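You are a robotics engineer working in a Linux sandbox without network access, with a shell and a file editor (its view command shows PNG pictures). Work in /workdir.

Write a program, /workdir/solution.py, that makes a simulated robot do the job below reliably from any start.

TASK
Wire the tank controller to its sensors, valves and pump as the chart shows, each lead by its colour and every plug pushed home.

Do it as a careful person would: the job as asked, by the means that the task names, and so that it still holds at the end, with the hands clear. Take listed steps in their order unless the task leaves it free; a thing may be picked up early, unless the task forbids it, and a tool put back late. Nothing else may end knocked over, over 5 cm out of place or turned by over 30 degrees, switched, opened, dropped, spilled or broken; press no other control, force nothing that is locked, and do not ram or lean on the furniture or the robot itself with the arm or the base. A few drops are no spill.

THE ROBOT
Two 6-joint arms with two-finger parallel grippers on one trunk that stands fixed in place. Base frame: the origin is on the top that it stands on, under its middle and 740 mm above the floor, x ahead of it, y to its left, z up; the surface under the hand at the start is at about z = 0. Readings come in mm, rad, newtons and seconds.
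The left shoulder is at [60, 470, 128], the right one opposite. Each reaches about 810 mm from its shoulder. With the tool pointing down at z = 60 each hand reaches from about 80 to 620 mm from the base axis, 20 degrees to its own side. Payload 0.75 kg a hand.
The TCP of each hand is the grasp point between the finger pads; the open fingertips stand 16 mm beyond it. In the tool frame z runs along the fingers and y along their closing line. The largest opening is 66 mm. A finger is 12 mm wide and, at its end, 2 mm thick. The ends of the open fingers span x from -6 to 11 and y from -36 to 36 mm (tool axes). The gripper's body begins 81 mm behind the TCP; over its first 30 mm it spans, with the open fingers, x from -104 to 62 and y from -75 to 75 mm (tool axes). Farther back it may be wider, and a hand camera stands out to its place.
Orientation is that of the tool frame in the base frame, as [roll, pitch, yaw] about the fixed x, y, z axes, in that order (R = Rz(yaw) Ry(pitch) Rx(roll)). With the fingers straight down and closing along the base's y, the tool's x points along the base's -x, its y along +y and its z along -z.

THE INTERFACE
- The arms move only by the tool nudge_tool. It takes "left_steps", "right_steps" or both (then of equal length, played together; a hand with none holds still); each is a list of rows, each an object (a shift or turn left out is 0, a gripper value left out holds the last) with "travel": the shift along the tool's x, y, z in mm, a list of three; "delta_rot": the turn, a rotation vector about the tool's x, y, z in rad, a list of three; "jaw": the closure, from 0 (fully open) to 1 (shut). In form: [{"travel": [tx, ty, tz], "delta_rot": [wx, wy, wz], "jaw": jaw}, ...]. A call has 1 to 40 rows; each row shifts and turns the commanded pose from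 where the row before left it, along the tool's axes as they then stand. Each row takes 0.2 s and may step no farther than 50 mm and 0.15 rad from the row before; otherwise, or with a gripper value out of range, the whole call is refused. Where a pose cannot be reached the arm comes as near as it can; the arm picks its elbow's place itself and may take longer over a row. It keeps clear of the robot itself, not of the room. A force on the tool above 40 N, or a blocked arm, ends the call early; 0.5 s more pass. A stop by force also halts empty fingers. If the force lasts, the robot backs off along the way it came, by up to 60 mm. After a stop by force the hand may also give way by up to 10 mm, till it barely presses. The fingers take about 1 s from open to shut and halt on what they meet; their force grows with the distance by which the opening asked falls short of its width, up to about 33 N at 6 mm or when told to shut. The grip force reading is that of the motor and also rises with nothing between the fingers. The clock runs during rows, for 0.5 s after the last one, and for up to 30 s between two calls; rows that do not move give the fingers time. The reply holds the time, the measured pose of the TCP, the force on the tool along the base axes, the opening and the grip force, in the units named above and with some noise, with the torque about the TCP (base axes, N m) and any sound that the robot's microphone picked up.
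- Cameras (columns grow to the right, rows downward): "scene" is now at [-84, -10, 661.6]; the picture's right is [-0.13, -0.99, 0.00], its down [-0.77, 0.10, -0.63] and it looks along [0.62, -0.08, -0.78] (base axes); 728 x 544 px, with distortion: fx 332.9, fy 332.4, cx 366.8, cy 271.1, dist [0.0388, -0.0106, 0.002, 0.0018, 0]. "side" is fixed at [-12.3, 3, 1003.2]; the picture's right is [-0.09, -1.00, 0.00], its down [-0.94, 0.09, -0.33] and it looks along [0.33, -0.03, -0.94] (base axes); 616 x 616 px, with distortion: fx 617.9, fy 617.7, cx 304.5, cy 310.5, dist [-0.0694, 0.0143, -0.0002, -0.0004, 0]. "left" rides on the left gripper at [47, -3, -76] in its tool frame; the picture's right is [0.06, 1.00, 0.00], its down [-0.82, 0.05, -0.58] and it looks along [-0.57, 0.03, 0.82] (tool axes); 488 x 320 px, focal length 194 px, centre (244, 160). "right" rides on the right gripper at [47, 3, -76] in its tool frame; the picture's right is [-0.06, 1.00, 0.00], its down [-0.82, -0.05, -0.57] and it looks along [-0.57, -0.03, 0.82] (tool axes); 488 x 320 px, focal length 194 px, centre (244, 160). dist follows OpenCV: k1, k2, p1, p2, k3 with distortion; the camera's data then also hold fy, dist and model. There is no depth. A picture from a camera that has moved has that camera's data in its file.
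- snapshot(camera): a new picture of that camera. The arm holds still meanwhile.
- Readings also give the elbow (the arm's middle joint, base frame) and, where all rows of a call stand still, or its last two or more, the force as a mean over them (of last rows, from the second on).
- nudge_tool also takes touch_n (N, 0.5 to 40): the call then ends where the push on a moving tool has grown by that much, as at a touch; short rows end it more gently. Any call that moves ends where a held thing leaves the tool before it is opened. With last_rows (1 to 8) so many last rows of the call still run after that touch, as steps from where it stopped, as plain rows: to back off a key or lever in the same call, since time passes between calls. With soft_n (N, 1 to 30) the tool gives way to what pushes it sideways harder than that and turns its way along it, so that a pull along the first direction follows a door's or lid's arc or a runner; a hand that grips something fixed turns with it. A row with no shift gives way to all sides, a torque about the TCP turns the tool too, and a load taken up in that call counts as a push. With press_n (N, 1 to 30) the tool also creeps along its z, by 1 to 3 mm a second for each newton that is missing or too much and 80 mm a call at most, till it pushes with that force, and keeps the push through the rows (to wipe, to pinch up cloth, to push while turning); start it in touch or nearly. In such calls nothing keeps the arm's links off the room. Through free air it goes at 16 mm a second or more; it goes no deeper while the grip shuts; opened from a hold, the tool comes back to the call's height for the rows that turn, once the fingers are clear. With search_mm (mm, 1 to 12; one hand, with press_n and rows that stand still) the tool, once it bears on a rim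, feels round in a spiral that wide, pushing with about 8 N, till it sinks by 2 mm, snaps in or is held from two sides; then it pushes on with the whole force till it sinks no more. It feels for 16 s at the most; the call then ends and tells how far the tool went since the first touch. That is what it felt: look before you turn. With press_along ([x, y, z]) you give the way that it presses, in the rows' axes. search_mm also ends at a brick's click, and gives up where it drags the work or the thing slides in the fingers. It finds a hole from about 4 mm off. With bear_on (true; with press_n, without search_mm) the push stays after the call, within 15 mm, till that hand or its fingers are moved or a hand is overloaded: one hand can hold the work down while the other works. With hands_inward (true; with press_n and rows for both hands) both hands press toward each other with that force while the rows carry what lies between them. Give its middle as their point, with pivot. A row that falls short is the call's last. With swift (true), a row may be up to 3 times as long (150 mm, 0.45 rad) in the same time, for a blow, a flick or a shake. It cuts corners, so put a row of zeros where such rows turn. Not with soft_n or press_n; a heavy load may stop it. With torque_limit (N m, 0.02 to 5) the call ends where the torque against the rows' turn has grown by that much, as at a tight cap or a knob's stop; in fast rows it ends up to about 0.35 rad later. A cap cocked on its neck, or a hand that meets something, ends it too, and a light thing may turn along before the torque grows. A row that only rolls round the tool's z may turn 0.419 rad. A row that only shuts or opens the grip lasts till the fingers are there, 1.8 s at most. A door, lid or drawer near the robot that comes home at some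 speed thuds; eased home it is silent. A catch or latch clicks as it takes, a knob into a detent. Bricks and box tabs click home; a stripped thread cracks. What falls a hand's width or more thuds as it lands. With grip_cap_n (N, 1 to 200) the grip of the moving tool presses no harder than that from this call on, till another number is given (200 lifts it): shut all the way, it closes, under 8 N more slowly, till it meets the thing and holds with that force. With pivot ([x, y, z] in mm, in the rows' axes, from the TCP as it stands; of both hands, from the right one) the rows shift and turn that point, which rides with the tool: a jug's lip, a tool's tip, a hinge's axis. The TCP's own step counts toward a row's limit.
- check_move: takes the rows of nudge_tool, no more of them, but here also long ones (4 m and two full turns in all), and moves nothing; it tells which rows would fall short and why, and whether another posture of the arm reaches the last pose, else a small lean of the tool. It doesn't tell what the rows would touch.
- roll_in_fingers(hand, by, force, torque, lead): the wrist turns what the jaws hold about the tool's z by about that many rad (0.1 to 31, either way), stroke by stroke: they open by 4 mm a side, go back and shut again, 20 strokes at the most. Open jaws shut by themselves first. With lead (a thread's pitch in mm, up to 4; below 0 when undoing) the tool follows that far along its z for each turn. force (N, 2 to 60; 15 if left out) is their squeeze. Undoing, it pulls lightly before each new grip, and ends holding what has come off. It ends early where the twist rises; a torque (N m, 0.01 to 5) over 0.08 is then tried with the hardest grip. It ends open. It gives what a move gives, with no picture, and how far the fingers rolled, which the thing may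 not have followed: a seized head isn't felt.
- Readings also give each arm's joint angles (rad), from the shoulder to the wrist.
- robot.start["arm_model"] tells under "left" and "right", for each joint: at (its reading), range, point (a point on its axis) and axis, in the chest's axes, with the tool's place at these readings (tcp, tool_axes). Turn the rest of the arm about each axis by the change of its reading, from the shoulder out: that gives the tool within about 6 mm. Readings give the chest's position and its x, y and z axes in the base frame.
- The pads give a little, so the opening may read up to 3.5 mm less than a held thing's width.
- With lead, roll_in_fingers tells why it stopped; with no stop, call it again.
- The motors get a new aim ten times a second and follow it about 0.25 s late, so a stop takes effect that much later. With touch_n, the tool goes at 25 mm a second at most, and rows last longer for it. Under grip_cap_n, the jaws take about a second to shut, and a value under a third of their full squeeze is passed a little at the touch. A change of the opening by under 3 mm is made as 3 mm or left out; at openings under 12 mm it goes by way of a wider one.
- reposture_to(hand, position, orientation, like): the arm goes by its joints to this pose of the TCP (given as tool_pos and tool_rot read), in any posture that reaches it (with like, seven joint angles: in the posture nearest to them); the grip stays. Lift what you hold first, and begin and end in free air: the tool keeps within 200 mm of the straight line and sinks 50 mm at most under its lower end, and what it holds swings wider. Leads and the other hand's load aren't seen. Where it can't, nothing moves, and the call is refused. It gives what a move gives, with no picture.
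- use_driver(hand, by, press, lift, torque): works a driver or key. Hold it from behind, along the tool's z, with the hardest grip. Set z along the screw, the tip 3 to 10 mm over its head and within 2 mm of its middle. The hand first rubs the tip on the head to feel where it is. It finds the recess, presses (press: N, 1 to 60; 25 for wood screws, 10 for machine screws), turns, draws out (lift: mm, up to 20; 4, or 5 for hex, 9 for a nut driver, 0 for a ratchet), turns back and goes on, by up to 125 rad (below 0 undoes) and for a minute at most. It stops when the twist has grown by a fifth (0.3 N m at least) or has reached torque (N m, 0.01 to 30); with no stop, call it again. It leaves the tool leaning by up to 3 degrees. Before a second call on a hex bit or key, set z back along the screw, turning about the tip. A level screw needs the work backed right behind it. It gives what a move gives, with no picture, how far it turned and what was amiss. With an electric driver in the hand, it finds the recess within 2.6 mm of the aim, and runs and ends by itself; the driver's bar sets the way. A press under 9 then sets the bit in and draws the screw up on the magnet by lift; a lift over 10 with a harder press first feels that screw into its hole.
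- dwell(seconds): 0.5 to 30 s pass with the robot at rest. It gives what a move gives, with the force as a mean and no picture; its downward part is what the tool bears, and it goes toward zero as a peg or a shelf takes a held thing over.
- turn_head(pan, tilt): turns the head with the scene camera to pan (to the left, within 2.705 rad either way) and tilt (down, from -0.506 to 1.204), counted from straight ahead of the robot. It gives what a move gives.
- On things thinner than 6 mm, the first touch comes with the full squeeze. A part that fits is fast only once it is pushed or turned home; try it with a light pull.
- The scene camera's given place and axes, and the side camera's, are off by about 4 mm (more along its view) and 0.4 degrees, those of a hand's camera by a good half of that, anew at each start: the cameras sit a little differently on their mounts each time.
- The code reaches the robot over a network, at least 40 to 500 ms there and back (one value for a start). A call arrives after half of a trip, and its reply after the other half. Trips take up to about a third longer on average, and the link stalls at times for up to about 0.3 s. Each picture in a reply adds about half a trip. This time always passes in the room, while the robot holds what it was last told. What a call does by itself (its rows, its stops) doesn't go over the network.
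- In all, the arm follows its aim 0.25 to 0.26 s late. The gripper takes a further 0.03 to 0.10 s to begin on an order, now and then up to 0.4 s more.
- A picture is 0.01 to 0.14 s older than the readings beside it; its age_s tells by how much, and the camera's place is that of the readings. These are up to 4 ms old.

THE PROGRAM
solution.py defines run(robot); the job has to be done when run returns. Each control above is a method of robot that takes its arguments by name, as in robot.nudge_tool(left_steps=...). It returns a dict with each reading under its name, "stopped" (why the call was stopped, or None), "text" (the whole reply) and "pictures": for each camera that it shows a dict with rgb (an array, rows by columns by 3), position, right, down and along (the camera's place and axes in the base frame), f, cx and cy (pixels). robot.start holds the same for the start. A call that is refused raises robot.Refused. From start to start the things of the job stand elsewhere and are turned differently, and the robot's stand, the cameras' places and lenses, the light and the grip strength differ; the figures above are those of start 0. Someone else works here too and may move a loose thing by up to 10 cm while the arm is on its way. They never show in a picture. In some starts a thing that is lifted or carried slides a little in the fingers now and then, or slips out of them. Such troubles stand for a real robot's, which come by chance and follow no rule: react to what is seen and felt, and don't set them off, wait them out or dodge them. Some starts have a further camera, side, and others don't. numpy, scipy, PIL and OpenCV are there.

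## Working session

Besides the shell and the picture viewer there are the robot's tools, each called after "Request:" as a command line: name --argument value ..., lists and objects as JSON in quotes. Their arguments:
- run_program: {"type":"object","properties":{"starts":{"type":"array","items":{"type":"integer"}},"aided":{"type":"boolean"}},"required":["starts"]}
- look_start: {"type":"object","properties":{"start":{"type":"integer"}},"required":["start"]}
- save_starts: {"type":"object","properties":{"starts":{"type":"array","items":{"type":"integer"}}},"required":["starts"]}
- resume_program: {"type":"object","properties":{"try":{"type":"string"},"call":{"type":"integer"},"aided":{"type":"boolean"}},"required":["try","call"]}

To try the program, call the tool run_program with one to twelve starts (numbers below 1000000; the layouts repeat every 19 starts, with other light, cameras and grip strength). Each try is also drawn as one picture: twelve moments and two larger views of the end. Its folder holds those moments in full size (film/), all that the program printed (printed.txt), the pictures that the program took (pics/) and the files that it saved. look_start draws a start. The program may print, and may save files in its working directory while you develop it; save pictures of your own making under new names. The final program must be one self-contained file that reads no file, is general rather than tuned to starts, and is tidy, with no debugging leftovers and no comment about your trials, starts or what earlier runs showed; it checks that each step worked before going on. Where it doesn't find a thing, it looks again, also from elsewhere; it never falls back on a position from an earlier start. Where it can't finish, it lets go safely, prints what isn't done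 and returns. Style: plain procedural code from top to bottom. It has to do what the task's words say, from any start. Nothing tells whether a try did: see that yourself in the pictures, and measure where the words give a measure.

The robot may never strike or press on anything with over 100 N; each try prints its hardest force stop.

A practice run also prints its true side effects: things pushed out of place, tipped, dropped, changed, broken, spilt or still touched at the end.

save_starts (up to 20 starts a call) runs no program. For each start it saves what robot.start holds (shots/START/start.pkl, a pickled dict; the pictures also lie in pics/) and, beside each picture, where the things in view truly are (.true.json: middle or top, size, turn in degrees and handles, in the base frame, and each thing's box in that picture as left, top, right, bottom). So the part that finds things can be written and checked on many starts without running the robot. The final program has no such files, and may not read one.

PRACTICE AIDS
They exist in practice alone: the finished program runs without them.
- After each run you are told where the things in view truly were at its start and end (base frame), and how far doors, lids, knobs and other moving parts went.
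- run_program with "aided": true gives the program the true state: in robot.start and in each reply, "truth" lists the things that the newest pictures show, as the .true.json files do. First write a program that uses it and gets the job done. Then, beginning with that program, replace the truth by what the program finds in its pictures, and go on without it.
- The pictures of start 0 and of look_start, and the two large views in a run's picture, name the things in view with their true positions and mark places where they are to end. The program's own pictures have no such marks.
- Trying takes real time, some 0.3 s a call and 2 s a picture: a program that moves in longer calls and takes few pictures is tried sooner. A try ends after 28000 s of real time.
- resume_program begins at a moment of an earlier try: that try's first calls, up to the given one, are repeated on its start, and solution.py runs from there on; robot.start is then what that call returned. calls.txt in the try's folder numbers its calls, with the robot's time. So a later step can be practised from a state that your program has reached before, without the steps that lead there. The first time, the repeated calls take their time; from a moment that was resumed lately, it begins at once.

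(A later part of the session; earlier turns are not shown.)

```bash
cd /workdir; cat src/f_pick.py src/g_insert.py src/h_job.py
```

```text
# ---------------------------------------------------------------- picking up a plug

PAD_MIDDLE, FINGER_END = 2.5, 16.0
LEAN = 0.26
HELD_WIDTH = 13.6
USUAL_HOLD = Record(centre=np.array([PAD_MIDDLE, 0, 10.0]), axis=tool_axes(0, LEAN).T @ X)

# Ways to take a plug, with what speaks against each: lean, roll, place along the plug, opening,
# height of the fingertips over the mat, and half a turn of the hand.
GRASPS = [Record(lean=lean, roll=roll, along=along, opening=opening, floor=floor, flip=flip, cost=sum(costs))
          for (lean, roll, along, opening, floor, flip), costs in (
              zip(*choice) for choice in product(
                  ((LEAN, 0), (0.17, 1), (0.4, 1.5), (0.0, 6)), ((0, 0), (0.15, 1), (-0.15, 1), (0.3, 3), (-0.3, 3)),
                  ((0, 0), (-4, 0.7), (3, 1.5), (13, 8), (-16, 9)), ((28, 0), (21, 0.8)), ((0, 0), (3.5, 2)),
                  ((0, 0), (np.pi, 10))))]


def backed_off(pose, distance):
    return shifted(pose, -distance * pose[1][:, 2])


def grasp_pose(plug, grasp):
    """The tool's pose for a grasp, or None if the pads would not reach down to the plug's axis."""
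    axes = tool_axes(heading_of(plug) + grasp.flip, grasp.lean, grasp.roll)
    tips = np.concatenate([finger_corners(grasp.opening, side)[:4] for side in (1, -1)]) - [PAD_MIDDLE, 0, FINGER_END]
    overlap = min((plug.centre[2] - grasp.floor + (tips @ axes[2]).min()) / -axes[2, 2], 7)
    if overlap < 1.5:
        return None
    return plug.centre + grasp.along * plug.axis - axes @ [PAD_MIDDLE, 0, FINGER_END - overlap], axes


def crowding(plug, grasp, clutter):
    """How much of other leads lies where the fingers come down and close."""
    if clutter is None:
        return 0
    across = np.linspace(BARREL_RADIUS + 2, grasp.opening / 2 + 4, 5)
    spots = np.array([(grasp.along + u, side * v, 0) for u in (-8, -4, 0, 4, 8) for v in across for side in (1, -1)])
    covered = clutter(spots @ turn(Z * heading_of(plug)).T + plug.centre * [1, 1, 0] + 2.5 * Z).reshape(-1, 2)
    sides = np.minimum(covered.mean(0) * 6, 1)
    return sides.sum() * (2 if grasp.floor else 5) + 12 * sides.min()


def plan_grasp(arm, plug, clutter=None, tried=()):
    """The best grasp that the arm can make, or None."""
    crowd = {}
    for grasp in GRASPS:
        key = grasp.along, grasp.opening, grasp.floor
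        crowd[key] = crowd[key] if key in crowd else crowding(plug, grasp, clutter) + 4 * tried.count(key)
    reachable = {}
    for cost, grasp in sorted(((g.cost + crowd[g.along, g.opening, g.floor], g) for g in GRASPS), key=lambda c: c[0]):
        pose, key = grasp_pose(plug, grasp), (grasp.lean, grasp.roll, grasp.flip)
        if pose is None:
            continue
        poses = [backed_off(pose, distance) for distance in (0, 15, 35, 90)]
        if key not in reachable:
            reachable[key] = posture(arm, poses[0]) is not None and posture(arm, poses[-1]) is not None
        if reachable[key] and clearance(arm, poses, hand_points(grasp.opening)).min() > 3.5:
            return Record(**{**vars(grasp), "cost": cost, "pose": pose})
    return None


def clutter_around(camera, shades, mask, plug):
    """A function that tells for points whether the picture shows anything of a lead there but this plug."""
    leads = np.max([likeness(shades, colour) for colour in TINTS], 0) * mask
    ring = [unit(np.cross(plug.axis, Z)) * np.cos(a) + Z * np.sin(a) for a in np.arange(8) * np.pi / 4]
    body = np.array([plug.centre + u * plug.axis + r * way for way in ring
                     for u, r in ((BOOT_END - 4, 5), (-BARREL_END, 8.5), (COLLAR_END, 8.5), (PIN_END, 3))])
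    cv2.fillConvexPoly(leads, cv2.convexHull(project(camera, body).round().astype(np.int32)), 0)
    return lambda points: (sample(leads, project(camera, points)) > 0.45) * (points[:, 0] < -2)


def look_at_plug(job, arm, colour, plug, reach):
    """The plug near its expected place as the hand camera sees it, and the clutter around it."""
    picture = hand_picture(job, arm)
    camera, mask = on_hand(arm, picture), free_of_fingers(arm, picture, 1)
    shades = contrast(camera, mask, plug.centre, 70)
    image = likeness(shades, colour) * mask
    height = max(plug.centre[2], BARREL_RADIUS)
    found = [other for other in find_plugs(camera, image, plug.centre[:2] - reach, plug.centre[:2] + reach, height)
             if other.score > 0.45]
    record('plug', arm=arm.name, camera=picture, fit=arm.fit.copy(), colour=colour, expected=plug, found=found)  #DBG
    if not found:
        raise Trouble("the " + colour + " plug is not where it was")
    plug = min(found, key=lambda other: np.linalg.norm(other.centre - plug.centre) - 100 * other.score)
    rough = plug  #DBG
    plug = fit_plug(camera, image, plug, np.array([10, 10, 0.8, 0.03, 0.03, 0.3]))
    log('  seen', colour, plug.centre, round(np.degrees(heading_of(plug)), 1), 'rough %.2f fit %.2f' % (rough.score, plug.score), 'tilt %.1f' % np.degrees(plug.axis[2]))  #DBG
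    return plug, clutter_around(camera, shades, mask, plug)


def pick_up(job, arm, colour, plug, tried):
    """Look at the plug from above, close in, take it and lift it."""
    clutter = None
    for distance, reach in ((90, 70), (35, 25), (0, 0)):
        grasp = plan_grasp(arm, plug, clutter, tried)
        if grasp is None:
            raise Trouble("the " + colour + " plug cannot be taken where it lies")
        log('  grasp', {k: round(float(v), 2) for k, v in vars(grasp).items() if k != 'pose'})  #DBG
        if distance:
            travel(job, arm, backed_off(grasp.pose, distance), WIDEST if distance > 50 else grasp.opening, 0 if clutter else 95)
            plug, clutter = look_at_plug(job, arm, colour, plug, reach)
    tried.append((grasp.along, grasp.opening, grasp.floor))
    above = backed_off(grasp.pose, 16)
    travel(job, arm, above, grasp.opening, 0)
    settle(job, arm, above, FINGER_END * Z, [1.5, 1.5, 3])
    move(job, arm, backed_off(grasp.pose, 0 if grasp.floor else -1), step=6, free=False)
    position, axes = true_pose(arm)
    log('  down', (position - grasp.pose[0]).round(1))  #DBG
    send(job, arm, [], 0, rest=1)
    arm.holding = Record(centre=axes.T @ (plug.centre - position) * [1, 0, 1], axis=unit(axes.T @ plug.axis * [1, 0, 1]))
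    record('grasp', arm=arm.name, plug=plug, grasp=grasp, holding=arm.holding, pose=(position, axes), after=true_pose(arm))  #DBG
    move(job, arm, backed_off(grasp.pose, 40))
    log('  holding', arm.opening, arm.holding.centre, round(np.degrees(np.arcsin(arm.holding.axis[2])), 1))  #DBG
    if arm.opening < 4:
        raise Trouble("the " + colour + " plug was missed")
    return grasp


def let_go(job, arm, opening=26.0):
    """Open the fingers where they are and draw them back."""
    send(job, arm, [], opening, rest=1)
    arm.holding = None
    move(job, arm, backed_off(true_pose(arm), 45))


def lay_down_pose(arm, spot, heading):
    """The tool's pose that lays the held plug on the mat."""
    hold = arm.holding
    flip = np.pi * (hold.axis[0] > 0)
    axes = tool_axes(heading + flip, np.clip(np.arctan(-hold.axis[2] / hold.axis[0]), -0.1, 0.45))
    position = np.r_[spot, BARREL_RADIUS + 0.5] - axes @ hold.centre
    return raised((position, axes), FINGER_END + 2)


def lay_down(job, arm, spots):
    """Lay the held plug on the first of these spots that the arm can get to."""
    for spot, heading in spots:
        pose = lay_down_pose(arm, spot, heading)
        poses = [pose, backed_off(pose, 45)]
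        if all(posture(arm, each) is not None for each in poses) and clearance(arm, poses, hand_points(26)).min() > 6:
            log('  lay down', spot, heading)  #DBG
            travel(job, arm, poses[1], height=70)
            move(job, arm, pose, step=12, free=False)
            let_go(job, arm)
            return
    raise Trouble("there is no room to lay the plug down")


# ---------------------------------------------------------------- pushing a plug home

PIN_LENGTH = PIN_END - COLLAR_END


def socket_place(arm, socket):
    return np.array([0, socket_places(arm.fit)[socket], SOCKET_HEIGHT])


def home_pose(hold, place, roll):
    """The tool's pose with the held plug home in the socket at this place."""
    axes = tool_axes(0, np.arctan2(hold.axis[2], -hold.axis[0]), roll)
    axes = turn(np.cross(axes @ hold.axis, X)) @ axes
    return place - COLLAR_END * X - axes @ hold.centre, axes


def plan_insertion(arm, hold, socket):
    """The roll about the plug's axis with which the arm can push it home, or None."""
    place = socket_place(arm, socket)
    toward = np.sign(place[1] + arm.fit[BENCH][1] - arm.points[0, 1])
    if hold.axis[0] > -0.8:
        return None
    for roll, bend in ((0, 0.9), (0.15, 0.9), (0.3, 0.8), (0.42, 0.6)):
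        home = home_pose(hold, place, toward * roll)
        if (all(posture(arm, shifted(home, -back * X), bend=bend) is not None for back in (0, 60))
                and clearance(arm, [home], hand_points(22))[0] > 2.5):
            return toward * roll
    return None


def plug_in_hand(arm, picture, colour):
    """Where the plug sits between the fingers, in the tool frame."""
    camera = in_tool(arm, picture)
    shades = contrast(on_hand(arm, picture), free_of_fingers(arm, picture), true_pose(arm)[0] - 30 * X, 80)
    image = likeness(shades, colour)
    hold = fit_plug(camera, image, arm.holding, np.array([4, 0.7, 0.7, 0.01, 0.05, 0.01]), (6, 4, 3, 2, 1.5))
    log('  in hand', hold.centre, 'lean %.1f yaw %.1f score %.2f' % (np.degrees(np.arcsin(hold.axis[2])), np.degrees(hold.axis[1]), hold.score))  #DBG
    return hold


def socket_in_view(arm, picture, socket):
    """Where the arm has to aim for the socket, going by a picture taken just in front of it."""
    camera = on_hand(arm, picture)
    match = match_edges(camera, free_of_fingers(arm, picture, 2), arm.fit, [socket], 6, np.array([1.2] * 3 + [0.004] * 3))
    place = socket_place(arm, socket)
    seen = camera.position + turn(-match.change[3:]) @ (place - camera.position - match.change[:3])
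    log('  socket', (seen - place).round(1), len(match.pixels), round(match.share, 2))  #DBG
    return seen if match.share > 0.6 and len(match.pixels) > 15 else place


def depth(arm, place):
    """How far the pin's end is past the front face."""
    position, axes = true_pose(arm)
    return (position + axes @ (arm.holding.centre + PIN_END * arm.holding.axis) - place)[0]


def press(job, arm, start, end, forces):
    """Push along x with these forces in turn, while the joints go from start to end; tells whether it snapped.

    The joints are soft, so each is commanded ahead by its share of the load over its stiffness.
    """
    give = forward(arm, start)[2][:3].T @ (turn(Z * arm.fit[BENCH][2]) @ X) / STIFFNESS
    lead = lead_of(arm, start, arm.way)
    text = send(job, arm, [start + min(force / 24, 1) * (end - start) + lead + force * give for force in forces])
    log('  press', forces, arm.force, [line for line in text.split('\n') if 'heard' in line])  #DBG
    return "snap" in text


def relax(job, arm):
    """Take the load off the tool where it stands."""
    send(job, arm, [arm.joints + lead_of(arm, arm.joints, 0 * arm.way)])


def push_home(job, arm, home, place):
    """From just before the socket, enter it and push; tells whether the plug is home."""
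    move(job, arm, shifted(home, (1.5 - PIN_LENGTH) * X), step=2.5, free=False)
    start, end = arm.joints, posture(arm, home, arm.joints, bend=0.1)
    def rep(tag):  #DBG
        p, a = true_pose(arm)  #DBG
        log('   ', tag, (p + a @ (arm.holding.centre + PIN_END * arm.holding.axis) - place).round(1))  #DBG
    rep('entry')  #DBG
    snapped = press(job, arm, start, end, [4, 8, 12])
    rep('12N')  #DBG
    if not snapped and depth(arm, place) > 1.8:
        for forces in ([16, 19, 22, 25, 28, 28], [10, 20, 27, 34, 34], [10, 20, 29, 38, 38]):
            snapped = press(job, arm, start, end, forces)
            rep('push')  #DBG
            if snapped or depth(arm, place) < 2.5:
                break
    relax(job, arm)
    rep('relaxed')  #DBG
    return snapped


def insert(job, arm, colour, socket):
    """Carry the held plug to the socket and push it home."""
    place, roll = socket_place(arm, socket), plan_insertion(arm, arm.holding, socket)
    travel(job, arm, shifted(home_pose(arm.holding, place, roll), -65 * X + 15 * Z), height=75)
    for _ in range(4):
        move(job, arm, shifted(home_pose(arm.holding, place, roll), -32 * X), step=14)
        if arm.opening < 4:
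            raise Trouble("the " + colour + " plug slipped out")
        picture = hand_picture(job, arm)
        record('hold', arm=arm.name, camera=picture, fit=arm.fit.copy(), colour=colour, socket=socket, holding=arm.holding)  #DBG
        arm.holding = plug_in_hand(arm, picture, colour)
        place = socket_in_view(arm, picture, socket)
        home = home_pose(arm.holding, place, roll)
        move(job, arm, shifted(home, -(PIN_LENGTH + 9) * X), step=6)
        before = shifted(home, -(PIN_LENGTH + 3) * X)
        move(job, arm, before, step=3)
        settle(job, arm, before, arm.holding.centre + PIN_END * arm.holding.axis, [2, 0.7, 0.7])
        if push_home(job, arm, home, place):
            record('home', arm=arm.name, camera=hand_picture(job, arm), fit=arm.fit.copy(), colour=colour, socket=socket, holding=arm.holding, place=place)  #DBG
            let_go(job, arm, 22)
            return
        log('  MISS')  #DBG
    raise Trouble("the " + colour + " plug does not go into its socket")


# ---------------------------------------------------------------- the job

def look_over(job, view=HEAD_VIEWS[0]):
    """A picture of the head camera with a colour image for every lead."""
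    camera = head_picture(job, *view)
    shades = contrast(camera, np.ones(camera.rgb.shape[:2], np.float32), -150 * X, 250)
    camera.images = {colour: likeness(shades, colour) for colour in TINTS}
    record('scene', camera=placed(camera, camera.position, camera.axes), seated=dict(job.seated), bench=job.bench)  #DBG
    return camera


def loose_plugs(job, scene, colour):
    """The plugs of a lead that lie on the mat."""
    arm = job.arms[0]
    seated = [project(scene, socket_place(arm, socket) - COLLAR_END * X)
              for socket in job.seated if job.seated[socket] == colour]
    plugs = [plug for plug in find_plugs(scene, scene.images[colour], (-420, -720), (0, 720), BARREL_RADIUS)
             if plug.score > 0.5 and all(np.linalg.norm(project(scene, plug.centre) - pixel) > 8 for pixel in seated)]
    return plugs[:2 - len(seated)]


def free_spots(job, scene, colour, plug, socket):
    """Places and headings to lay a plug down from which it can be taken to the socket, the best first."""
    others = np.max([image for name, image in scene.images.items() if name != colour], 0)
    room = 2 * distance_transform_edt(rectify(scene, others, np.array([-340, -640, 2.0]), 2 * X, 2 * Y, (170, 640)) < 0.35)
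    anchors = [socket_place(job.arms[0], other)[:2] for other in job.seated if job.seated[other] == colour]
    spots = [np.array(spot, float) for spot in product(range(-280, -79, 20), range(-600, 601, 20))]
    spots = [spot for spot in spots if all(np.linalg.norm(spot - anchor) < 400 for anchor in anchors)]
    spots.sort(key=lambda spot: np.linalg.norm(spot - plug.centre[:2]) / 8
               - min(room[int(spot[1] + 640) // 2, int(spot[0] + 340) // 2], 40))
    takers = [arm for arm in job.arms if plan_insertion(arm, USUAL_HOLD, socket) is not None]
    for spot, heading in product(spots, heading_of(plug) + np.array([0, 0.6, -0.6])):
        pose = grasp_pose(Record(centre=np.r_[spot, BARREL_RADIUS], axis=turn(Z * heading) @ X), GRASPS[0])
        if any(posture(arm, backed_off(pose, 90), bend=0.9) is not None for arm in takers):
            yield spot, heading


def choose_arm(job, plug, socket):
    """The arm that takes the plug best, preferring one that also reaches the socket."""
    choices = []
    for arm in job.arms:
        grasp, roll = plan_grasp(arm, plug), plan_insertion(arm, USUAL_HOLD, socket)
        if grasp is not None:
            away = abs(socket_place(arm, socket)[1] + job.bench[1] - arm.points[0, 1])
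            choices.append((grasp.cost + (30 if roll is None else 10 * abs(roll)) + away / 100, arm))
    return min(choices, key=lambda choice: choice[0])[1] if choices else None


def put_away(job, arm):
    """Lay down whatever the arm may hold, just in front of where it is."""
    if arm.holding and arm.opening > 4:
        position, axes = true_pose(arm)
        heading = heading_of(Record(axis=axes @ arm.holding.axis))
        lay_down(job, arm, [(position[:2] * [0, 1] + [min(position[0], -90) - back, arm.side * aside], heading)
                            for aside in (0, 50, -50, 100) for back in (0, 40, 80)])
    arm.holding = None


def connect(job, colour, socket):
    """Put a loose plug of this colour into the socket."""
    tried = []
    for attempt in range(7):
        scene = look_over(job)
        plugs = loose_plugs(job, scene, colour)
        log('connect', colour, socket, [(plug.centre.round(), round(np.degrees(heading_of(plug))), round(plug.score, 2)) for plug in plugs])  #DBG
        if not plugs:
            continue
        side = np.sign(socket_place(job.arms[0], socket)[1])
        plug = max(plugs, key=lambda plug: side * plug.centre[1])
        arm = choose_arm(job, plug, socket)
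        if arm is None:
            log('NO ARM')  #DBG
            continue
        try:
            grasp = pick_up(job, arm, colour, plug, tried)
            if (abs(arm.opening - HELD_WIDTH) < 1.2 and abs(grasp.along) < 6
                    and plan_insertion(arm, arm.holding, socket) is not None):
                insert(job, arm, colour, socket)
                job.seated[socket] = colour
                return
            lay_down(job, arm, free_spots(job, scene, colour, plug, socket))
        except Trouble as trouble:
            log('TROUBLE', trouble)  #DBG
            put_away(job, arm)


def wire_up(job, wires):
    waiting = list(wires)
    while waiting:
        scene = look_over(job)
        wire = max(waiting, key=lambda wire: max([plug.centre[0] for plug in loose_plugs(job, scene, wire.colour)] + [-999]))
        waiting.remove(wire)
        for socket in (wire.device, wire.port):
            connect(job, wire.colour, socket)


def run(robot):
    seated = {}
    job = Record(robot=robot, arms=[make_arm(robot.start, name, seated) for name in ("left", "right")],
                 bench=np.zeros(3), head=None, names={}, seated=seated)
    try:
        find_bench(job)
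        for arm in job.arms:
            survey(job, arm)
            park(job, arm)
        wires = read_chart(job)
        wire_up(job, wires)
        look_over(job)
        log('seated', job.seated)  #DBG
    except Trouble as trouble:
        print("Not done:", trouble)
```

```bash
cd /workdir; cat src/b_bench.py src/e_survey.py; cat lib.py; cat t10.py; ls; ls runs | tail -20
```

```text
# ---------------------------------------------------------------- the equipment and its edges
# Sockets are numbered: first the ports from left to right, then the devices from left to right.

PORTS = 5
PORT_PLACES = 46.0 * (PORTS // 2 - np.arange(PORTS))
SOCKET_HEIGHT = 40.0
CONTROLLER_HEIGHT = 78.4
DEVICE_HEIGHT = 72.5
NAME_HEIGHT = 61.9


def label_edges(centre, across, along, count):
    """Points on the rim of a white label: place, direction toward the bright side, surface normal."""
    normal = unit(np.cross(across, along))
    edges = []
    for sign in (1, -1):
        edges += [(centre + sign * along + t * across, -sign * unit(along), normal)
                  for t in np.linspace(-0.8, 0.8, count)]
        edges += [(centre + sign * across + t * along, -sign * unit(across), normal) for t in (-0.6, 0, 0.6)]
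    return edges


def ring_edges(radius, sign, count):
    ways = [np.array([0, np.cos(a), np.sin(a)]) for a in np.arange(count) * 2 * np.pi / count]
    return [(SOCKET_HEIGHT * Z + radius * way, sign * way, -X) for way in ways]


PORT_EDGES = np.array(label_edges(np.array([-0.2, 0, 64.0]), -9.2 * Y, 8.3 * Z, 4)
                      + label_edges(np.array([15.0, 0, CONTROLLER_HEIGHT]), -10.2 * Y, 9.4 * X, 4)
                      + ring_edges(7.2, 1, 16) + ring_edges(9.75, -1, 16))
DEVICE_EDGES = np.array(label_edges(np.array([-0.2, 0, NAME_HEIGHT]), -31.2 * Y, 6.6 * Z, 7) + ring_edges(7.3, 1, 32))


def socket_edges(sockets):
    """Edge points around the given sockets, and the socket of each."""
    parts = [PORT_EDGES if socket < PORTS else DEVICE_EDGES for socket in sockets]
    return np.concatenate(parts), np.repeat(sockets, [len(part) for part in parts])


def socket_places(fit):
    """The y of every socket."""
    return np.r_[PORT_PLACES, fit[DEVICES]]


def edge_places(fit, edges, owners):
    return edges[:, 0] + socket_places(fit)[owners, None] * Y


def picture_normals(camera, points, inward, along):
    """Pixels of edge points, and the edges' normals in the picture, toward the inward side."""
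    pixels = project(camera, points)
    tangent = project(camera, points + 0.1 * along) - pixels
    normals = unit(np.c_[-tangent[:, 1], tangent[:, 0]] + 1e-12)
    return pixels, normals * np.sign((normals * (project(camera, points + 0.1 * inward) - pixels)).sum(1))[:, None]


def seen_edges(camera, points, edges):
    """Pixels and normals of the equipment's edges, and which of them face the camera."""
    pixels, normals = picture_normals(camera, points, edges[:, 1], np.cross(edges[:, 1], edges[:, 2]))
    sight = unit(points - camera.position)
    return pixels, normals, ((sight * edges[:, 2]).sum(1) < -0.35) & (sight @ camera.axes[:, 2] > 0.6)


def find_steps(image, pixels, normals, reach):
    """The sharpest rise of a grey image, or change of a colour image, along each normal: its pixel and steepness."""
    offsets = np.arange(-reach - 0.5, reach + 0.51, 0.25)
    probes = pixels[:, None] + offsets[:, None] * normals[:, None]
    values = np.array([sample(channel, probes) for channel in cv2.split(image)])
    rise = values[..., 4:] - values[..., :-4]
    rise = rise[0] if len(rise) == 1 else np.linalg.norm(rise, axis=0)
    best = rise.argmax(1)
    steepness = rise.max(1)
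    near = np.abs(np.arange(rise.shape[1]) - best[:, None]) <= 5
    weights = np.maximum(rise - 0.6 * steepness[:, None], 0) * near + 1e-9
    found = (weights * offsets[2:-2]).sum(1) / weights.sum(1)
    return pixels + found[:, None] * normals, steepness * ((best > 0) & (best < rise.shape[1] - 1))


def edge_image(camera):
    """The red channel sets the labels and socket rings off best."""
    red = camera.rgb[..., 0].astype(np.float32)
    return cv2.GaussianBlur(red / np.percentile(red, 97), (0, 0), 0.6)


def slopes(camera, blur):
    image = cv2.GaussianBlur(edge_image(camera), (0, 0), blur)
    slope = np.dstack([cv2.Sobel(image, -1, 1, 0), cv2.Sobel(image, -1, 0, 1)])
    return slope / (np.linalg.norm(slope, axis=2, keepdims=True) + 0.2)


def nearest(image, pixels):
    columns = np.clip(pixels[..., 0].round().astype(int), 0, image.shape[1] - 1)
    return image[np.clip(pixels[..., 1].round().astype(int), 0, image.shape[0] - 1), columns]


def agreement(slope, pixels, normals):
    """How well the picture's slopes agree with edges expected at these pixels."""
    return (nearest(slope, pixels) * normals).sum((-1, -2))


def tealness(rgb):
    return np.log((rgb[..., 1:].min(-1) + 12.0) / (rgb[..., 0] + 12.0))


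def find_controller(camera):
    """x, y and heading of the bench frame from a picture of the head camera, or None."""
    top = rectify(camera, tealness(camera.rgb), np.array([620, 400, 60.0]), -4 * Y, -4 * X, (200, 100))
    row, column = np.unravel_index(cv2.blur(top, (60, 25)).argmax(), top.shape)
    edges, owners = socket_edges(range(PORTS))
    points = edges[:, 0] + PORT_PLACES[owners, None] * Y
    slope = slopes(camera, 0.7)
    shifts = np.mgrid[-60:61:2, -70:71:2, 0:1].reshape(3, -1).T
    best_score, best_place = 0.15 * len(edges), None
    for heading in np.radians([-6, -3, 0, 3, 6]):
        place = np.array([580 - 4 * row, 400 - 4 * column, heading])
        trial = placed(camera, *to_bench(place, (camera.position, camera.axes)))
        scores = agreement(slope, project(trial, points + shifts[:, None]), seen_edges(trial, points, edges)[1])
        if scores.max() > best_score:
            best_score, best_place = scores.max(), place + turn(Z * heading) @ shifts[scores.argmax()]
    return best_place


def find_devices(camera):
    """The y of the five dark sockets beside the controller, or None."""
    face = cv2.blur(rectify(camera, edge_image(camera), np.array([0, -600, SOCKET_HEIGHT - 20]), Y, Z, (1201, 41)), (7, 5))
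    around = np.min([np.roll(face, shift, (0, 1))
                     for shift in ((0, 15), (0, -15), (14, 0), (14, 14), (14, -14), (-20, 0))], 0)
    places = np.arange(-600.0, 601)
    darkness = ((around - face) / (around + 0.1))[17:24].max(0)
    darkness *= (np.abs(places) > 150) & (np.abs(places) < 560) & (face[40] > 1.05 * face[3])
    found = []
    while len(found) < PORTS and darkness.max() > 0.1:
        found.append(places[darkness.argmax()])
        darkness[np.abs(places - found[-1]) < 60] = 0
    return sorted(found, reverse=True) if len(found) == PORTS else None


def rough_aim(camera, mask, points, edges, reach):
    """The turn of the camera that brings the expected edges roughly onto those in the picture."""
    slope = slopes(camera, 1.3) * mask[..., None]
    shifts = np.mgrid[-reach:reach + 1:2, -reach:reach + 1:2].reshape(2, -1).T
    best_score, best_turn = -np.inf, None
    for roll in 0.03 * np.arange(-(reach // 7), reach // 7 + 1):
        pixels, normals, facing = seen_edges(nudged(camera, np.r_[0, 0, 0, roll * camera.axes[:, 2]]), points, edges)
        trials = pixels[facing] + shifts[:, None]
        scores = agreement(slope, trials, normals[facing]) / (nearest(mask, trials).sum(1) + 30)
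        right, down = shifts[scores.argmax()] * 0.9 / camera.focal
        if scores.max() > best_score:
            best_score, best_turn = scores.max(), camera.axes @ [down, -right, roll]
    return np.r_[0, 0, 0, best_turn]


def match_edges(camera, mask, fit, sockets, reach, spread):
    """The change of the camera's pose that fits the edges around these sockets, and the edges found."""
    edges, owners = socket_edges(sockets)
    points = edge_places(fit, edges, owners)
    image = edge_image(camera)
    change = rough_aim(camera, mask, points, edges, reach)
    for reach in (4, 3, 2.5, 2, 1.5):
        pixels, normals, facing = seen_edges(nudged(camera, change), points, edges)
        found, steepness = find_steps(image, pixels, normals, reach)
        expected = facing & (sample(mask, pixels) > 0.99)
        good = expected & (steepness > 0.025)

        def misfit(change):
            apart = project(nudged(camera, change), points[good]) - found[good]
            return np.r_[(apart * normals[good]).sum(1) / 0.5, change / spread]

        result = least_squares(misfit, change, loss="soft_l1", x_scale=spread, ftol=1e-4)
        change = result.x
    good[good] = np.abs(result.fun[:-6]) < 1.6
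    return Record(change=change, edges=edges[good], owners=owners[good], pixels=found[good], normals=normals[good],
                  share=good.sum() / max(expected.sum(), 1))


# ---------------------------------------------------------------- calibrating an arm on the equipment

def calibrate(arm):
    """Fit the arm's errors and the equipment's place to all the arm's views of the equipment."""
    def misfit(fit):
        parts = [(fit - arm.first_fit) / SPREAD]
        for camera, match in arm.views:
            apart = project(on_hand(arm, camera, fit), edge_places(fit, match.edges, match.owners)) - match.pixels
            parts.append((apart * match.normals).sum(1) * 10 / np.sqrt(len(apart) + 40))
        return np.concatenate(parts)

    arm.fit = least_squares(misfit, arm.fit, x_scale=SPREAD, ftol=1e-3).x


def add_view(arm, camera):
    """Find the equipment in a hand picture and add it to the arm's calibration; False if it isn't found."""
    doubt = 1 / (1 + len(arm.views))
    match = match_edges(on_hand(arm, camera), free_of_fingers(arm, camera), arm.fit, range(2 * PORTS),
                        8 + 2 * int(18 * doubt), np.r_[[20 * doubt] * 3, [0.1] * 3])
    log('view', arm.name, len(match.pixels), round(match.share, 2), match.change.round(3))  #DBG
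    if match.share < 0.8 or len(match.pixels) < 30:
        return False
    arm.views.append((camera, match))
    calibrate(arm)
    return True


# ---------------------------------------------------------------- surveying the bench and reading the chart

HEAD_VIEWS = ((0.0, 0.95), (0.15, 0.8), (-0.15, 0.85), (0.0, 1.1))


def find_bench(job):
    """Set up the bench frame from a picture of the head camera."""
    for view in HEAD_VIEWS:
        camera = head_picture(job, *view)
        place = find_controller(camera)
        if place is not None:
            devices = find_devices(placed(camera, *to_bench(place, (camera.position, camera.axes))))
            if devices is not None:
                job.bench = place
                for arm in job.arms:
                    arm.fit[BENCH], arm.fit[DEVICES] = place, devices
                    arm.first_fit = arm.fit.copy()
                log('bench', place, np.array(devices))  #DBG
                return
    raise Trouble("the controller and its five devices were not found")


def view_pose(arm, target, distance, heading, lean, bias):
    """A pose near the wanted one from which the hand camera sees target, bias off the tool's z; or None."""
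    points = hand_points(WIDEST)
    for less, aside, roll in sorted(product((0, 0.12, 0.24, -0.12), (0, 40, 80, 120), (0, 0.2)),
                                    key=lambda c: 3 * abs(c[0]) + c[1] / 100 + c[2]):
        axes = tool_axes(heading, lean - less, -arm.side * roll)
        sight = distance * np.array([-np.sin(bias), 0, np.cos(bias)])
        pose = (target + arm.side * aside * Y - axes @ (arm.mount[0] + sight), axes)
        if pose[0][2] > 70 and clearance(arm, [pose], points)[0] > 25 and posture(arm, pose) is not None:
            return pose
    return None


def look_at(job, arm, y, distance, heading, lean, bias):
    """Add a view of the equipment at y to the arm's calibration; gives the picture if that worked."""
    pose = view_pose(arm, np.array([0, y, 50.0]), distance, heading, lean, bias)
    if pose is None:
        log('no view pose', arm.name, y, distance, heading, lean)  #DBG
        return None
    try:
        travel(job, arm, pose, WIDEST, rest=1)
    except Trouble:
        return None
    camera = hand_picture(job, arm)
    record('view', arm=arm.name, camera=camera)  #DBG
    return camera if add_view(arm, camera) else None


def ink(grey):
    """Writing without the shading of its ground."""
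    grey = np.log(grey.astype(np.float32) + 10)
    return cv2.GaussianBlur(grey, (0, 0), 0.8) - cv2.GaussianBlur(grey, (0, 0), sigmaX=7, sigmaY=0.8)


def name_picture(arm, camera, socket):
    """The name on a device's front, cut out tightly; None if a finger hides it."""
    corner = np.array([0, socket_places(arm.fit)[socket] + 29.5, NAME_HEIGHT + 5])
    grey, free = (rectify(on_hand(arm, camera), image, corner, -0.4 * Y, -0.4 * Z, (148, 26))
                  for image in (camera.rgb.mean(2), free_of_fingers(arm, camera, 1)))
    return ink(grey) if free.min() > 0.9 else None


def survey(job, arm):
    """Calibrate the arm on the controller, and take the names of the devices on its side."""
    side = arm.side
    for y, distance, heading, lean, bias in ((20, 210, 0, 0.6, 0.15), (20, 190, -0.6, 0.5, 0.3), (50, 190, 0.45, 0.5, 0.3),
                                             (46, 170, 0, 0.2, 0.6), (92, 150, 0, 0.4, 0.35)):
        look_at(job, arm, side * y, distance, side * heading, lean, bias)
    sockets = [socket for socket in range(PORTS, 2 * PORTS) if socket_places(arm.fit)[socket] * side > 0]
    for socket in sockets[::-side]:
        for distance, heading, lean in ((165, 0, 0.45), (180, 0.3, 0.4), (190, -0.3, 0.3)):
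            camera = look_at(job, arm, socket_places(arm.fit)[socket], distance, heading, lean, 0.22)
            job.names[socket] = None if camera is None else name_picture(arm, camera, socket)
            if job.names[socket] is not None:
                break
        else:
            raise Trouble("a device's name could not be read")
    if len(arm.views) < 4:
        raise Trouble("the " + arm.name + " hand's camera did not find the equipment")
    log('fit', arm.name, np.degrees(arm.fit[:6]), arm.fit[6:9], arm.fit[12:])  #DBG
    record('fit', arm=arm.name, fit=arm.fit.copy())  #DBG


def chart_rows(camera):
    """For each port from the top, the hue of its bar and a picture of its device's name; or None."""
    slope = turn(0.45 * Y) @ Z
    chart = rectify(camera, camera.rgb, np.array([130, 400, 0]) + 460 * slope, -Y, -slope, (800, 440))
    teal = (tealness(chart) - np.median(tealness(chart)) > 0.4).astype(np.uint8)
    cv2.drawContours(teal, cv2.findContours(teal, cv2.RETR_EXTERNAL, cv2.CHAIN_APPROX_SIMPLE)[0], -1, 1, -1)
    teal = cv2.morphologyEx(cv2.morphologyEx(teal, cv2.MORPH_CLOSE, np.ones((1, 21))), cv2.MORPH_OPEN, np.ones((21, 1)))
    boxes = cv2.connectedComponentsWithStats(teal)[2]
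    cells = sorted(((y + h / 2, x + w / 2) for x, y, w, h, _ in boxes if 65 < w < 130 and 25 < h < 55))
    if len(cells) != PORTS:
        return None
    pitch = (cells[-1][0] - cells[0][0]) / (PORTS - 1)
    rows = []
    for y, x in cells:
        def part(left, right, top, bottom):
            return chart[int(y + top * pitch):int(y + bottom * pitch), int(x + left * pitch):int(x + right * pitch)]
        name = part(4.3, 7.9, -0.5, 0.5)
        tint = np.log((np.median(part(1.5, 4, 0.12, 0.24), (0, 1)) + 8) / (np.median(name, (0, 1)) + 8))
        rows.append((tint - tint.mean(), ink(cv2.resize(name.mean(2), None, fx=60 / pitch, fy=60 / pitch))))
    return rows


def resemblance(name, written):
    """How well a device's name matches the one written in a row of the chart."""
    return max(cv2.matchTemplate(written, cv2.resize(name, None, fx=scale, fy=scale * stretch), cv2.TM_CCOEFF_NORMED).max()
               for scale in np.arange(0.92, 1.2, 0.015) for stretch in (0.9, 1.0, 1.1))


def read_chart(job):
    """The colour, port and device of every lead."""
    for view in HEAD_VIEWS:
        rows = chart_rows(head_picture(job, *view))
        if rows is None:
            continue
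        tints = np.array(list(TINTS.values()))
        colours = linear_sum_assignment([np.linalg.norm(tints - tint, axis=1) for tint, _ in rows])[1]
        scores = np.array([[resemblance(job.names[PORTS + k], written) for k in range(PORTS)] for _, written in rows])
        devices = linear_sum_assignment(scores, maximize=True)[1]
        log('chart', colours, devices, '\n', scores)  #DBG
        if (scores.argmax(1) == devices).sum() >= PORTS - 1:
            return [Record(colour=list(TINTS)[colour], port=port, device=PORTS + int(device))
                    for port, (colour, device) in enumerate(zip(colours, devices))]
    raise Trouble("the chart could not be read")
import pickle,sys,glob,json,time,os
for f in sorted(glob.glob('/workdir/src/*.py')): exec(compile(open(f).read(),f,'exec'))
from dv import save,up,mont
np.set_printoptions(precision=2,suppress=True,linewidth=200)
VERB=[True]
def log(*a):
    if VERB[0]: print(*a)
def record(*a,**k): pass
def views(s):
    D=pickle.load(open(f'runs/011_start{s}/log.pkl','rb')); S=pickle.load(open(f'shots/{s}/start.pkl','rb'))
    A={h:make_arm(S,h,{}) for h in('left','right')}; V=[]
    for l in D['log']:
        if l['kind']=='snap':
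            c=make_camera(l['pic']); c.tag=l['tag']; c.hand=l['cam']; c.truth=l['truth']
            if l['cam']!='scene':
                a=A[l['cam']]; note_readings(a,l['r']); ax=c.axes@a.mount[1].T
                c.joints=inverse(a,(c.position-ax@a.mount[0],ax),a.joints)[0]; c.opening=a.opening
            V.append(c)
    return A,V,D
def gam(im,g=.7): return (255*(np.clip(im,0,255)/255)**g).astype(np.uint8)[...,::-1].copy()
def inb(b,c): return placed(c,*to_bench(b,(c.position,c.axes)))
def load(run):
    D=pickle.load(open(f'/workdir/runs/{run}/rec.pkl','rb')); A={h:make_arm(D['start'],h,{}) for h in('left','right')}
    return A,D['rec']
def crop(im,p,r=50,k=3):
    im=cv2.copyMakeBorder(im,r,r,r,r,cv2.BORDER_CONSTANT); x,y=np.round(p).astype(int); x=np.clip(x,0,im.shape[1]-2*r-1); y=np.clip(y,0,im.shape[0]-2*r-1)
    return up(im[y:y+2*r,x:x+2*r],k), (lambda q:((np.asarray(q)-[x-r,y-r]+.5)*k-.5))
def dots(im,P,col=(255,0,255)):
    for p in P: cv2.circle(im,tuple(np.round(p).astype(int)),1,col,-1)
def txt(im,t,y=12): cv2.putText(im,t,(2,y),0,.42,(0,255,255),1)
exec(open('lib.py').read())
K=pickle.load(open('keep15.pkl','rb')); S=[]; ims=[]
for run,a,r in K:
    if r['kind']=='plug' and r['camera'].opening>40 and len(S)<6:
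        a.fit=r['fit']; c=on_hand(a,r['camera']); h=r['found'][0]; h.centre[2]=7.5
        p=search_plug(c,h,np.mgrid[-4:4.1:.5,-4:4.1:.5,0:1].reshape(3,-1).T,[Z*t for t in np.radians(np.arange(-10,11,2))]); f=fit_plug(c,p,p,np.array([3,3,.01,.001,.001,.2]))
        if f.score>.75:
            v=np.cross(Z,f.axis); im=gam(rectify(c,c.rgb,f.centre+2.2*Z+10*f.axis-10*v,f.axis/10,v/10,(270,200))); im[:6,::50]=0; im[90:110:3,::50]=0; S.append(im)
E_=[]
sh=np.mgrid[-12:12.1:.5,0:1,-5:5.1:1].reshape(3,-1).T
for run,a,r in K:
    if r['kind'] in('hold','home'):
        a.fit=r['fit']; c=in_tool(a,r['camera']); t=time.time()
        p=search_plug(c,USUAL_HOLD,sh,[Y*t for t in np.radians(np.arange(-24,25,2))])
        f=fit_plug(c,p,p,np.array([4,1,4,.01,.1,.01])); t=time.time()-t
        P,R=true_pose(a,r['camera'].joints); w=P+R@f.centre; ax=R@f.axis
        T=[x for x in r['truth'] if x['name']==r['colour']+' plug']; wb=to_base(a.fit[BENCH],(w+4.6*ax,R))[0]; T=min(T,key=lambda x:np.linalg.norm(x['centre']-wb))
        if r['camera'].opening>10 and abs(T['tilt']-90)<25:
          E_.append(1)
          if len(E_)%2: print(run[4:],int(r['t']),r['colour'][:3],r['arm'][0],r['kind'],'%.2f %.2f'%(p.score,f.score),f.centre.round(1),'tilt %.1f true %d'%(90-np.degrees(np.arcsin(ax[2])),T['tilt']),(wb-T['centre']).round(1),'collar x %.1f'%(w+COLLAR_END*ax)[0] if r['kind']=='home' else '')
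          if len(E_)%3==0 and len(ims)<12:
            im,g=crop(gam(c.rgb),project(c,f.centre),45,3); dots(im,g(project(c,outline(c,f,outline_spots(c,f))[0]))); im=im[::-1,::-1].copy(); txt(im,'%.2f %.2f'%(p.score,f.score)); ims.append(im)
print(t)
mont(S+ims,6,'v/a.png')
__pycache__
build.py
cal.pkl
dv.py
edge.py
ex.py
ex2.py
fit0.py
fit1.pkl
fit1.py
fit2.py
fit3.py
fit4.py
fit5.py
keep15.pkl
kin.py
lib.py
mont.py
old
pics
pl.py
runs
shots
solution.py
src
start0
sv.py
t1.py
t10.py
t2.py
t3.py
t4.py
t5.py
t6.py
t7.py
t8.py
t9.py
v
003_start0
004_start0
005_start0
006_start0
007_start0
008_start0
009_start0
010_start0
011_start10
011_start11
011_start12
011_start13
011_start16
011_start3
012_start11
013_start0
014_start13
015_start0
015_start14
015_start16
```

View /workdir/start0/pics/000_scene.png

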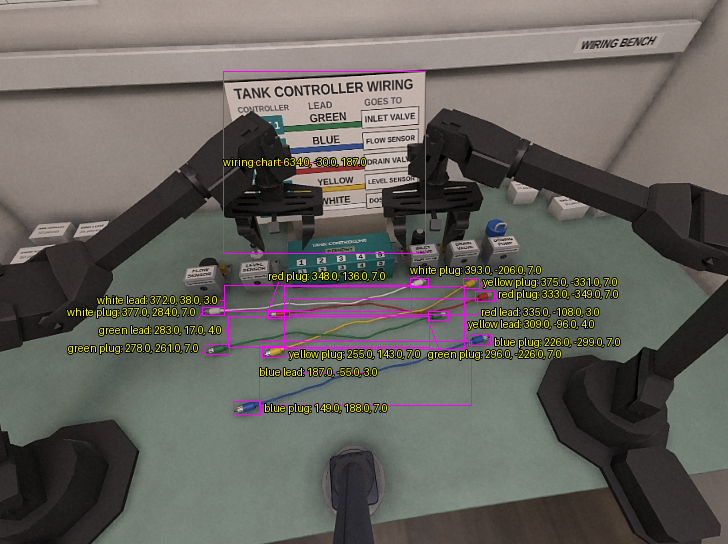

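```bash
cd /workdir; grep -v "TEXT" runs/015_start14/log.txt | sed -n 28,130p | cut -c1-190
```

```text
  74.4 TROUBLE the white plug cannot be taken where it lies
  81.2 connect white 9 [(array([ -60., -318.,    8.]), -90, np.float64(0.88)), (array([-31., 177.,   8.]), 87, np.float64(0.86))]
  81.2   grasp {'lean': 0.26, 'roll': 0.0, 'along': 0.0, 'opening': 28.0, 'floor': 0.0, 'flip': 0.0, 'cost': 0.0}
  86.8   seen white [ -62.9 -320.1  -11. ] -94.9 rough 0.89 fit 0.90 tilt -0.3
  86.8 TROUBLE the white plug cannot be taken where it lies
  93.7 connect white 9 [(array([ -60., -318.,    8.]), -90, np.float64(0.87)), (array([-31., 177.,   8.]), 87, np.float64(0.85))]
  93.7   grasp {'lean': 0.26, 'roll': 0.0, 'along': 0.0, 'opening': 28.0, 'floor': 0.0, 'flip': 0.0, 'cost': 0.0}
  99.2   seen white [ -62.9 -320.5  -11.3] -94.0 rough 0.90 fit 0.90 tilt -0.3
  99.2 TROUBLE the white plug cannot be taken where it lies
 106.0 connect white 9 [(array([ -60., -318.,    8.]), -90, np.float64(0.88)), (array([-31., 177.,   8.]), 87, np.float64(0.86))]
 106.0   grasp {'lean': 0.26, 'roll': 0.0, 'along': 0.0, 'opening': 28.0, 'floor': 0.0, 'flip': 0.0, 'cost': 0.0}
 111.7   seen white [ -63.4 -324.2  -17. ] -95.3 rough 0.90 fit 0.87 tilt -0.5
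 111.7 TROUBLE the white plug cannot be taken where it lies
 118.6 connect white 9 [(array([ -60., -318.,    8.]), -90, np.float64(0.87)), (array([-31., 177.,   8.]), 87, np.float64(0.85))]
 118.6   grasp {'lean': 0.26, 'roll': 0.0, 'along': 0.0, 'opening': 28.0, 'floor': 0.0, 'flip': 0.0, 'cost': 0.0}
 124.4   seen white [ -62.8 -320.1  -10.2] -94.6 rough 0.87 fit 0.87 tilt -0.2
 124.4 TROUBLE the white plug cannot be taken where it lies
 131.3 connect white 9 [(array([ -60., -318.,    8.]), -90, np.float64(0.87)), (array([-31., 177.,   8.]), 87, np.float64(0.85))]
 131.3   grasp {'lean': 0.26, 'roll': 0.0, 'along': 0.0, 'opening': 28.0, 'floor': 0.0, 'flip': 0.0, 'cost': 0.0}
 136.8   seen white [ -62.6 -319.2   -9.2] -94.7 rough 0.88 fit 0.81 tilt -0.6
 136.8 TROUBLE the white plug cannot be taken where it lies
 143.7 connect white 9 [(array([ -60., -318.,    8.]), -90, np.float64(0.87)), (array([-31., 177.,   8.]), 87, np.float64(0.85))]
 143.7   grasp {'lean': 0.26, 'roll': 0.0, 'along': 0.0, 'opening': 28.0, 'floor': 0.0, 'flip': 0.0, 'cost': 0.0}
 149.3   seen white [ -62.6 -318.7   -8.1] -95.3 rough 0.89 fit 0.84 tilt -0.5
 149.3 TROUBLE the white plug cannot be taken where it lies
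 156.2 connect white 4 [(array([ -60., -318.,    8.]), -90, np.float64(0.87)), (array([-31., 177.,   8.]), 87, np.float64(0.85))]
 156.2   grasp {'lean': 0.26, 'roll': 0.0, 'along': 0.0, 'opening': 28.0, 'floor': 0.0, 'flip': 0.0, 'cost': 0.0}
 161.8   seen white [ -62.9 -321.2  -12.4] -94.5 rough 0.90 fit 0.87 tilt -0.3
 161.8 TROUBLE the white plug cannot be taken where it lies
 168.8 connect white 4 [(array([ -60., -318.,    8.]), -90, np.float64(0.87)), (array([-31., 177.,   8.]), 87, np.float64(0.86))]
 168.8   grasp {'lean': 0.26, 'roll': 0.0, 'along': 0.0, 'opening': 28.0, 'floor': 0.0, 'flip': 0.0, 'cost': 0.0}
 174.3   seen white [ -62.9 -321.1  -12.3] -94.3 rough 0.90 fit 0.90 tilt -0.4
 174.3 TROUBLE the white plug cannot be taken where it lies
 181.2 connect white 4 [(array([ -60., -318.,    8.]), -90, np.float64(0.87)), (array([-31., 177.,   8.]), 87, np.float64(0.85))]
 181.2   grasp {'lean': 0.26, 'roll': 0.0, 'along': 0.0, 'opening': 28.0, 'floor': 0.0, 'flip': 0.0, 'cost': 0.0}
 186.8   seen white [ -63.  -321.2  -12.5] -94.9 rough 0.90 fit 0.87 tilt -0.5
 186.8 TROUBLE the white plug cannot be taken where it lies
 193.5 connect white 4 [(array([ -60., -318.,    8.]), -90, np.float64(0.87)), (array([-31., 177.,   8.]), 87, np.float64(0.85))]
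 193.5   grasp {'lean': 0.26, 'roll': 0.0, 'along': 0.0, 'opening': 28.0, 'floor': 0.0, 'flip': 0.0, 'cost': 0.0}
 199.0   seen white [ -62.6 -319.6   -9.6] -94.8 rough 0.88 fit 0.81 tilt -0.4
 199.0 TROUBLE the white plug cannot be taken where it lies
 205.9 connect white 4 [(array([ -60., -318.,    8.]), -90, np.float64(0.87)), (array([-31., 177.,   8.]), 87, np.float64(0.86))]
 205.9   grasp {'lean': 0.26, 'roll': 0.0, 'along': 0.0, 'opening': 28.0, 'floor': 0.0, 'flip': 0.0, 'cost': 0.0}
 211.4   seen white [ -63.7 -316.3    7.3] -97.7 rough 0.86 fit 0.48 tilt 0.1
 211.4   grasp {'lean': 0.26, 'roll': 0.0, 'along': 0.0, 'opening': 28.0, 'floor': 0.0, 'flip': 0.0, 'cost': 0.0}
 213.7   seen white [ -60.8 -309.3    7.5] -93.8 rough 0.57 fit 0.42 tilt -0.1
 213.7   grasp {'lean': 0.26, 'roll': 0.0, 'along': 0.0, 'opening': 28.0, 'floor': 0.0, 'flip': 0.0, 'cost': 0.0}
 215.8   settle [ 0.8 -0.5 -0.5]
 217.5   down [-0.4 -1.4 -0.9]
 220.4   holding 13.6 [3.7 0.  8.8] 15.3
 227.6   in hand [ 2.8 -2.   8.7] lean 15.7 yaw 0.1 score 0.13
 227.6   socket [ 0.4 -0.1 -0.5] 35 1.0
 231.1   settle [ 0.  -0.6 -0.2]
 232.6     entry [-1.5 -0.6  0.3]
 234.0   press [4, 8, 12] [-15.1  -5.7  -2.6] ['heard: snap']
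 234.0     12N [ 6.  -2.9  0.6]
 235.1     relaxed [ 6.2 -2.6  0.7]
 245.7 connect red 8 [(array([-87., 188.,   8.]), 87, np.float64(0.78)), (array([-104., -302.,    8.]), -90, np.float64(0.76))]
 245.7   grasp {'lean': 0.26, 'roll': 0.0, 'along': 0.0, 'opening': 28.0, 'floor': 0.0, 'flip': 0.0, 'cost': 0.0}
 251.8   seen red [-101.5 -298.4    7.4] -92.2 rough 1.00 fit 0.94 tilt -25.4
 251.8   grasp {'lean': 0.26, 'roll': 0.0, 'along': 0.0, 'opening': 28.0, 'floor': 0.0, 'flip': 0.0, 'cost': 0.0}
 254.0   seen red [-101.1 -299.3    8.1] -91.1 rough 0.99 fit 0.68 tilt -0.3
 254.0   grasp {'lean': 0.26, 'roll': 0.0, 'along': 0.0, 'opening': 28.0, 'floor': 0.0, 'flip': 0.0, 'cost': 0.0}
 256.1   settle [-0.4 -2.8 -2.3]
 257.2   settle [ 0.8 -0.3 -1.1]
 258.8   down [ 0.2 -1.7 -0.5]
 261.8   holding 13.3 [ 4.  -0.   8.4] 15.2
 268.3   in hand [4.9 0.6 7.2] lean 34.0 yaw -0.9 score 0.81
 268.3   socket [-0.1 -0.3 -0.5] 38 1.0
 272.0   settle [ 0.1 -1.1 -0.9]
 273.1   settle [ 0.1 -0.7 -1.1]
 274.1   settle [-1.  -0.4 -0.2]
 275.7     entry [-0.9  2.7 -0.8]
 277.4   press [4, 8, 12] [-21.5  -3.4   1.3] []
 277.4     12N [-0.3  2.3 -2.1]
 278.7     relaxed [-0.2  1.9 -2.2]
 278.7   MISS
 280.1   in hand [5.1 0.8 6.9] lean 36.0 yaw -1.0 score 0.84
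 280.1   socket [ 0.1  0.5 -0.4] 20 0.61
 283.6   settle [-0.1  1.  -0.4]
 284.7   settle [ 0.7  0.2 -0.2]
 286.1     entry [-0.3  1.5 -0.8]
 287.6   press [4, 8, 12] [-19.4  -3.9  -0.4] []
 287.6     12N [ 0.2  1.4 -2.3]
 288.7     relaxed [ 0.3  1.7 -2.5]
 288.7   MISS
 290.1   in hand [5.8 0.8 5.5] lean 35.9 yaw -1.0 score 0.84
 290.1   socket [-0.   0.6 -0.5] 19 0.61
 293.8   settle [-0.6  0.9 -0.4]
 294.9   settle [1.1 1.  0.1]
 296.0   settle [-1.2 -2.2 -0.7]
 297.0   settle [ 0.  -1.7 -0.7]
 298.1   settle [ 0.8  0.3 -0.3]
 299.6     entry [-0.8 -0.1 -1.4]
 301.1   press [4, 8, 12] [-18.5  -4.2   0.2] []
 301.1     12N [ 0.4 -0.1 -3.6]
 302.1     relaxed [ 0.4 -0.3 -3.9]
 302.1   MISS
 303.6   in hand [6.  0.9 5.7] lean 35.3 yaw -1.0 score 0.74
 303.6   socket [ 0.2  0.6 -0.5] 23 0.61
 307.3   settle [-0.4 -1.  -0.4]
 308.3   settle [ 0.4  0.7 -0.1]
 309.8     entry [ 0.2  1.4 -0.3]
```

```bash
cd /workdir; grep -h "TEXT" runs/015_start*/log.txt | sed 's/^ *[0-9.]* *TEXT//' | sed 's/[-0-9.]\+/N/g' | sort | uniq -c | sort -rn | head -30 | cut -c1-420
```

```text
   1307  ["right joints allow a turn about the tool's z of: [N, N]", 'stops so far: N, the hardest at N N']
   1272  ["left joints allow a turn about the tool's z of: [N, N]", 'stops so far: N, the hardest at N N']
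    319  ["right joints allow a turn about the tool's z of: [N, N]"]
    118  ['stops so far: N, the hardest at N N']
    116  ["left joints allow a turn about the tool's z of: [N, N]"]
     41  ["left joints allow a turn about the tool's z of: [N, N]", 'stops so far: N, the hardest at N N', 'stopped in row N (left hand): the arm was blocked (hand on something outside); the commanded pose is now the measured one']
     36  ["right joints allow a turn about the tool's z of: [N, N]", 'stops so far: N, the hardest at N N', 'stopped in row N (right hand): the arm was blocked (hand on something outside); the commanded pose is now the measured one']
     33  ["left joints allow a turn about the tool's z of: [N, N]", 'stops so far: N, the hardest at N N', 'stopped in row N (left hand): the force on the tool passed its limit at N N (the readings are from after the stop); the commanded pose is now the measured one']
     24  ["right joints allow a turn about the tool's z of: [N, N]", 'stops so far: N, the hardest at N N', 'stopped in row N (right hand): the force on the tool passed its limit at N N (the readings are from after the stop); the commanded pose is now the measured one']
     23  ["right joints allow a turn about the tool's z of: [N, N]", 'stops so far: N, the hardest at N N', 'stopped in row N (right hand): the arm was blocked; the commanded pose is now the measured one']
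     11  ["left joints allow a turn about the tool's z of: [N, N]", 'stops so far: N, the hardest at N N', 'stopped in row N (left hand): the arm was blocked; the commanded pose is now the measured one']
      2  ["right joints allow a turn about the tool's z of: [N, N]", 'heard: snap', 'stops so far: N, the hardest at N N']
      1  ["right joints allow a turn about the tool's z of: [N, N]", 'heard: snap']
      1  ["right joints allow a turn about the tool's z of: [N, N]", 'heard: snap', 'stops so far: N, the hardest at N N', 'stopped in row N (right hand): the arm was blocked; the commanded pose is now the measured one']
```

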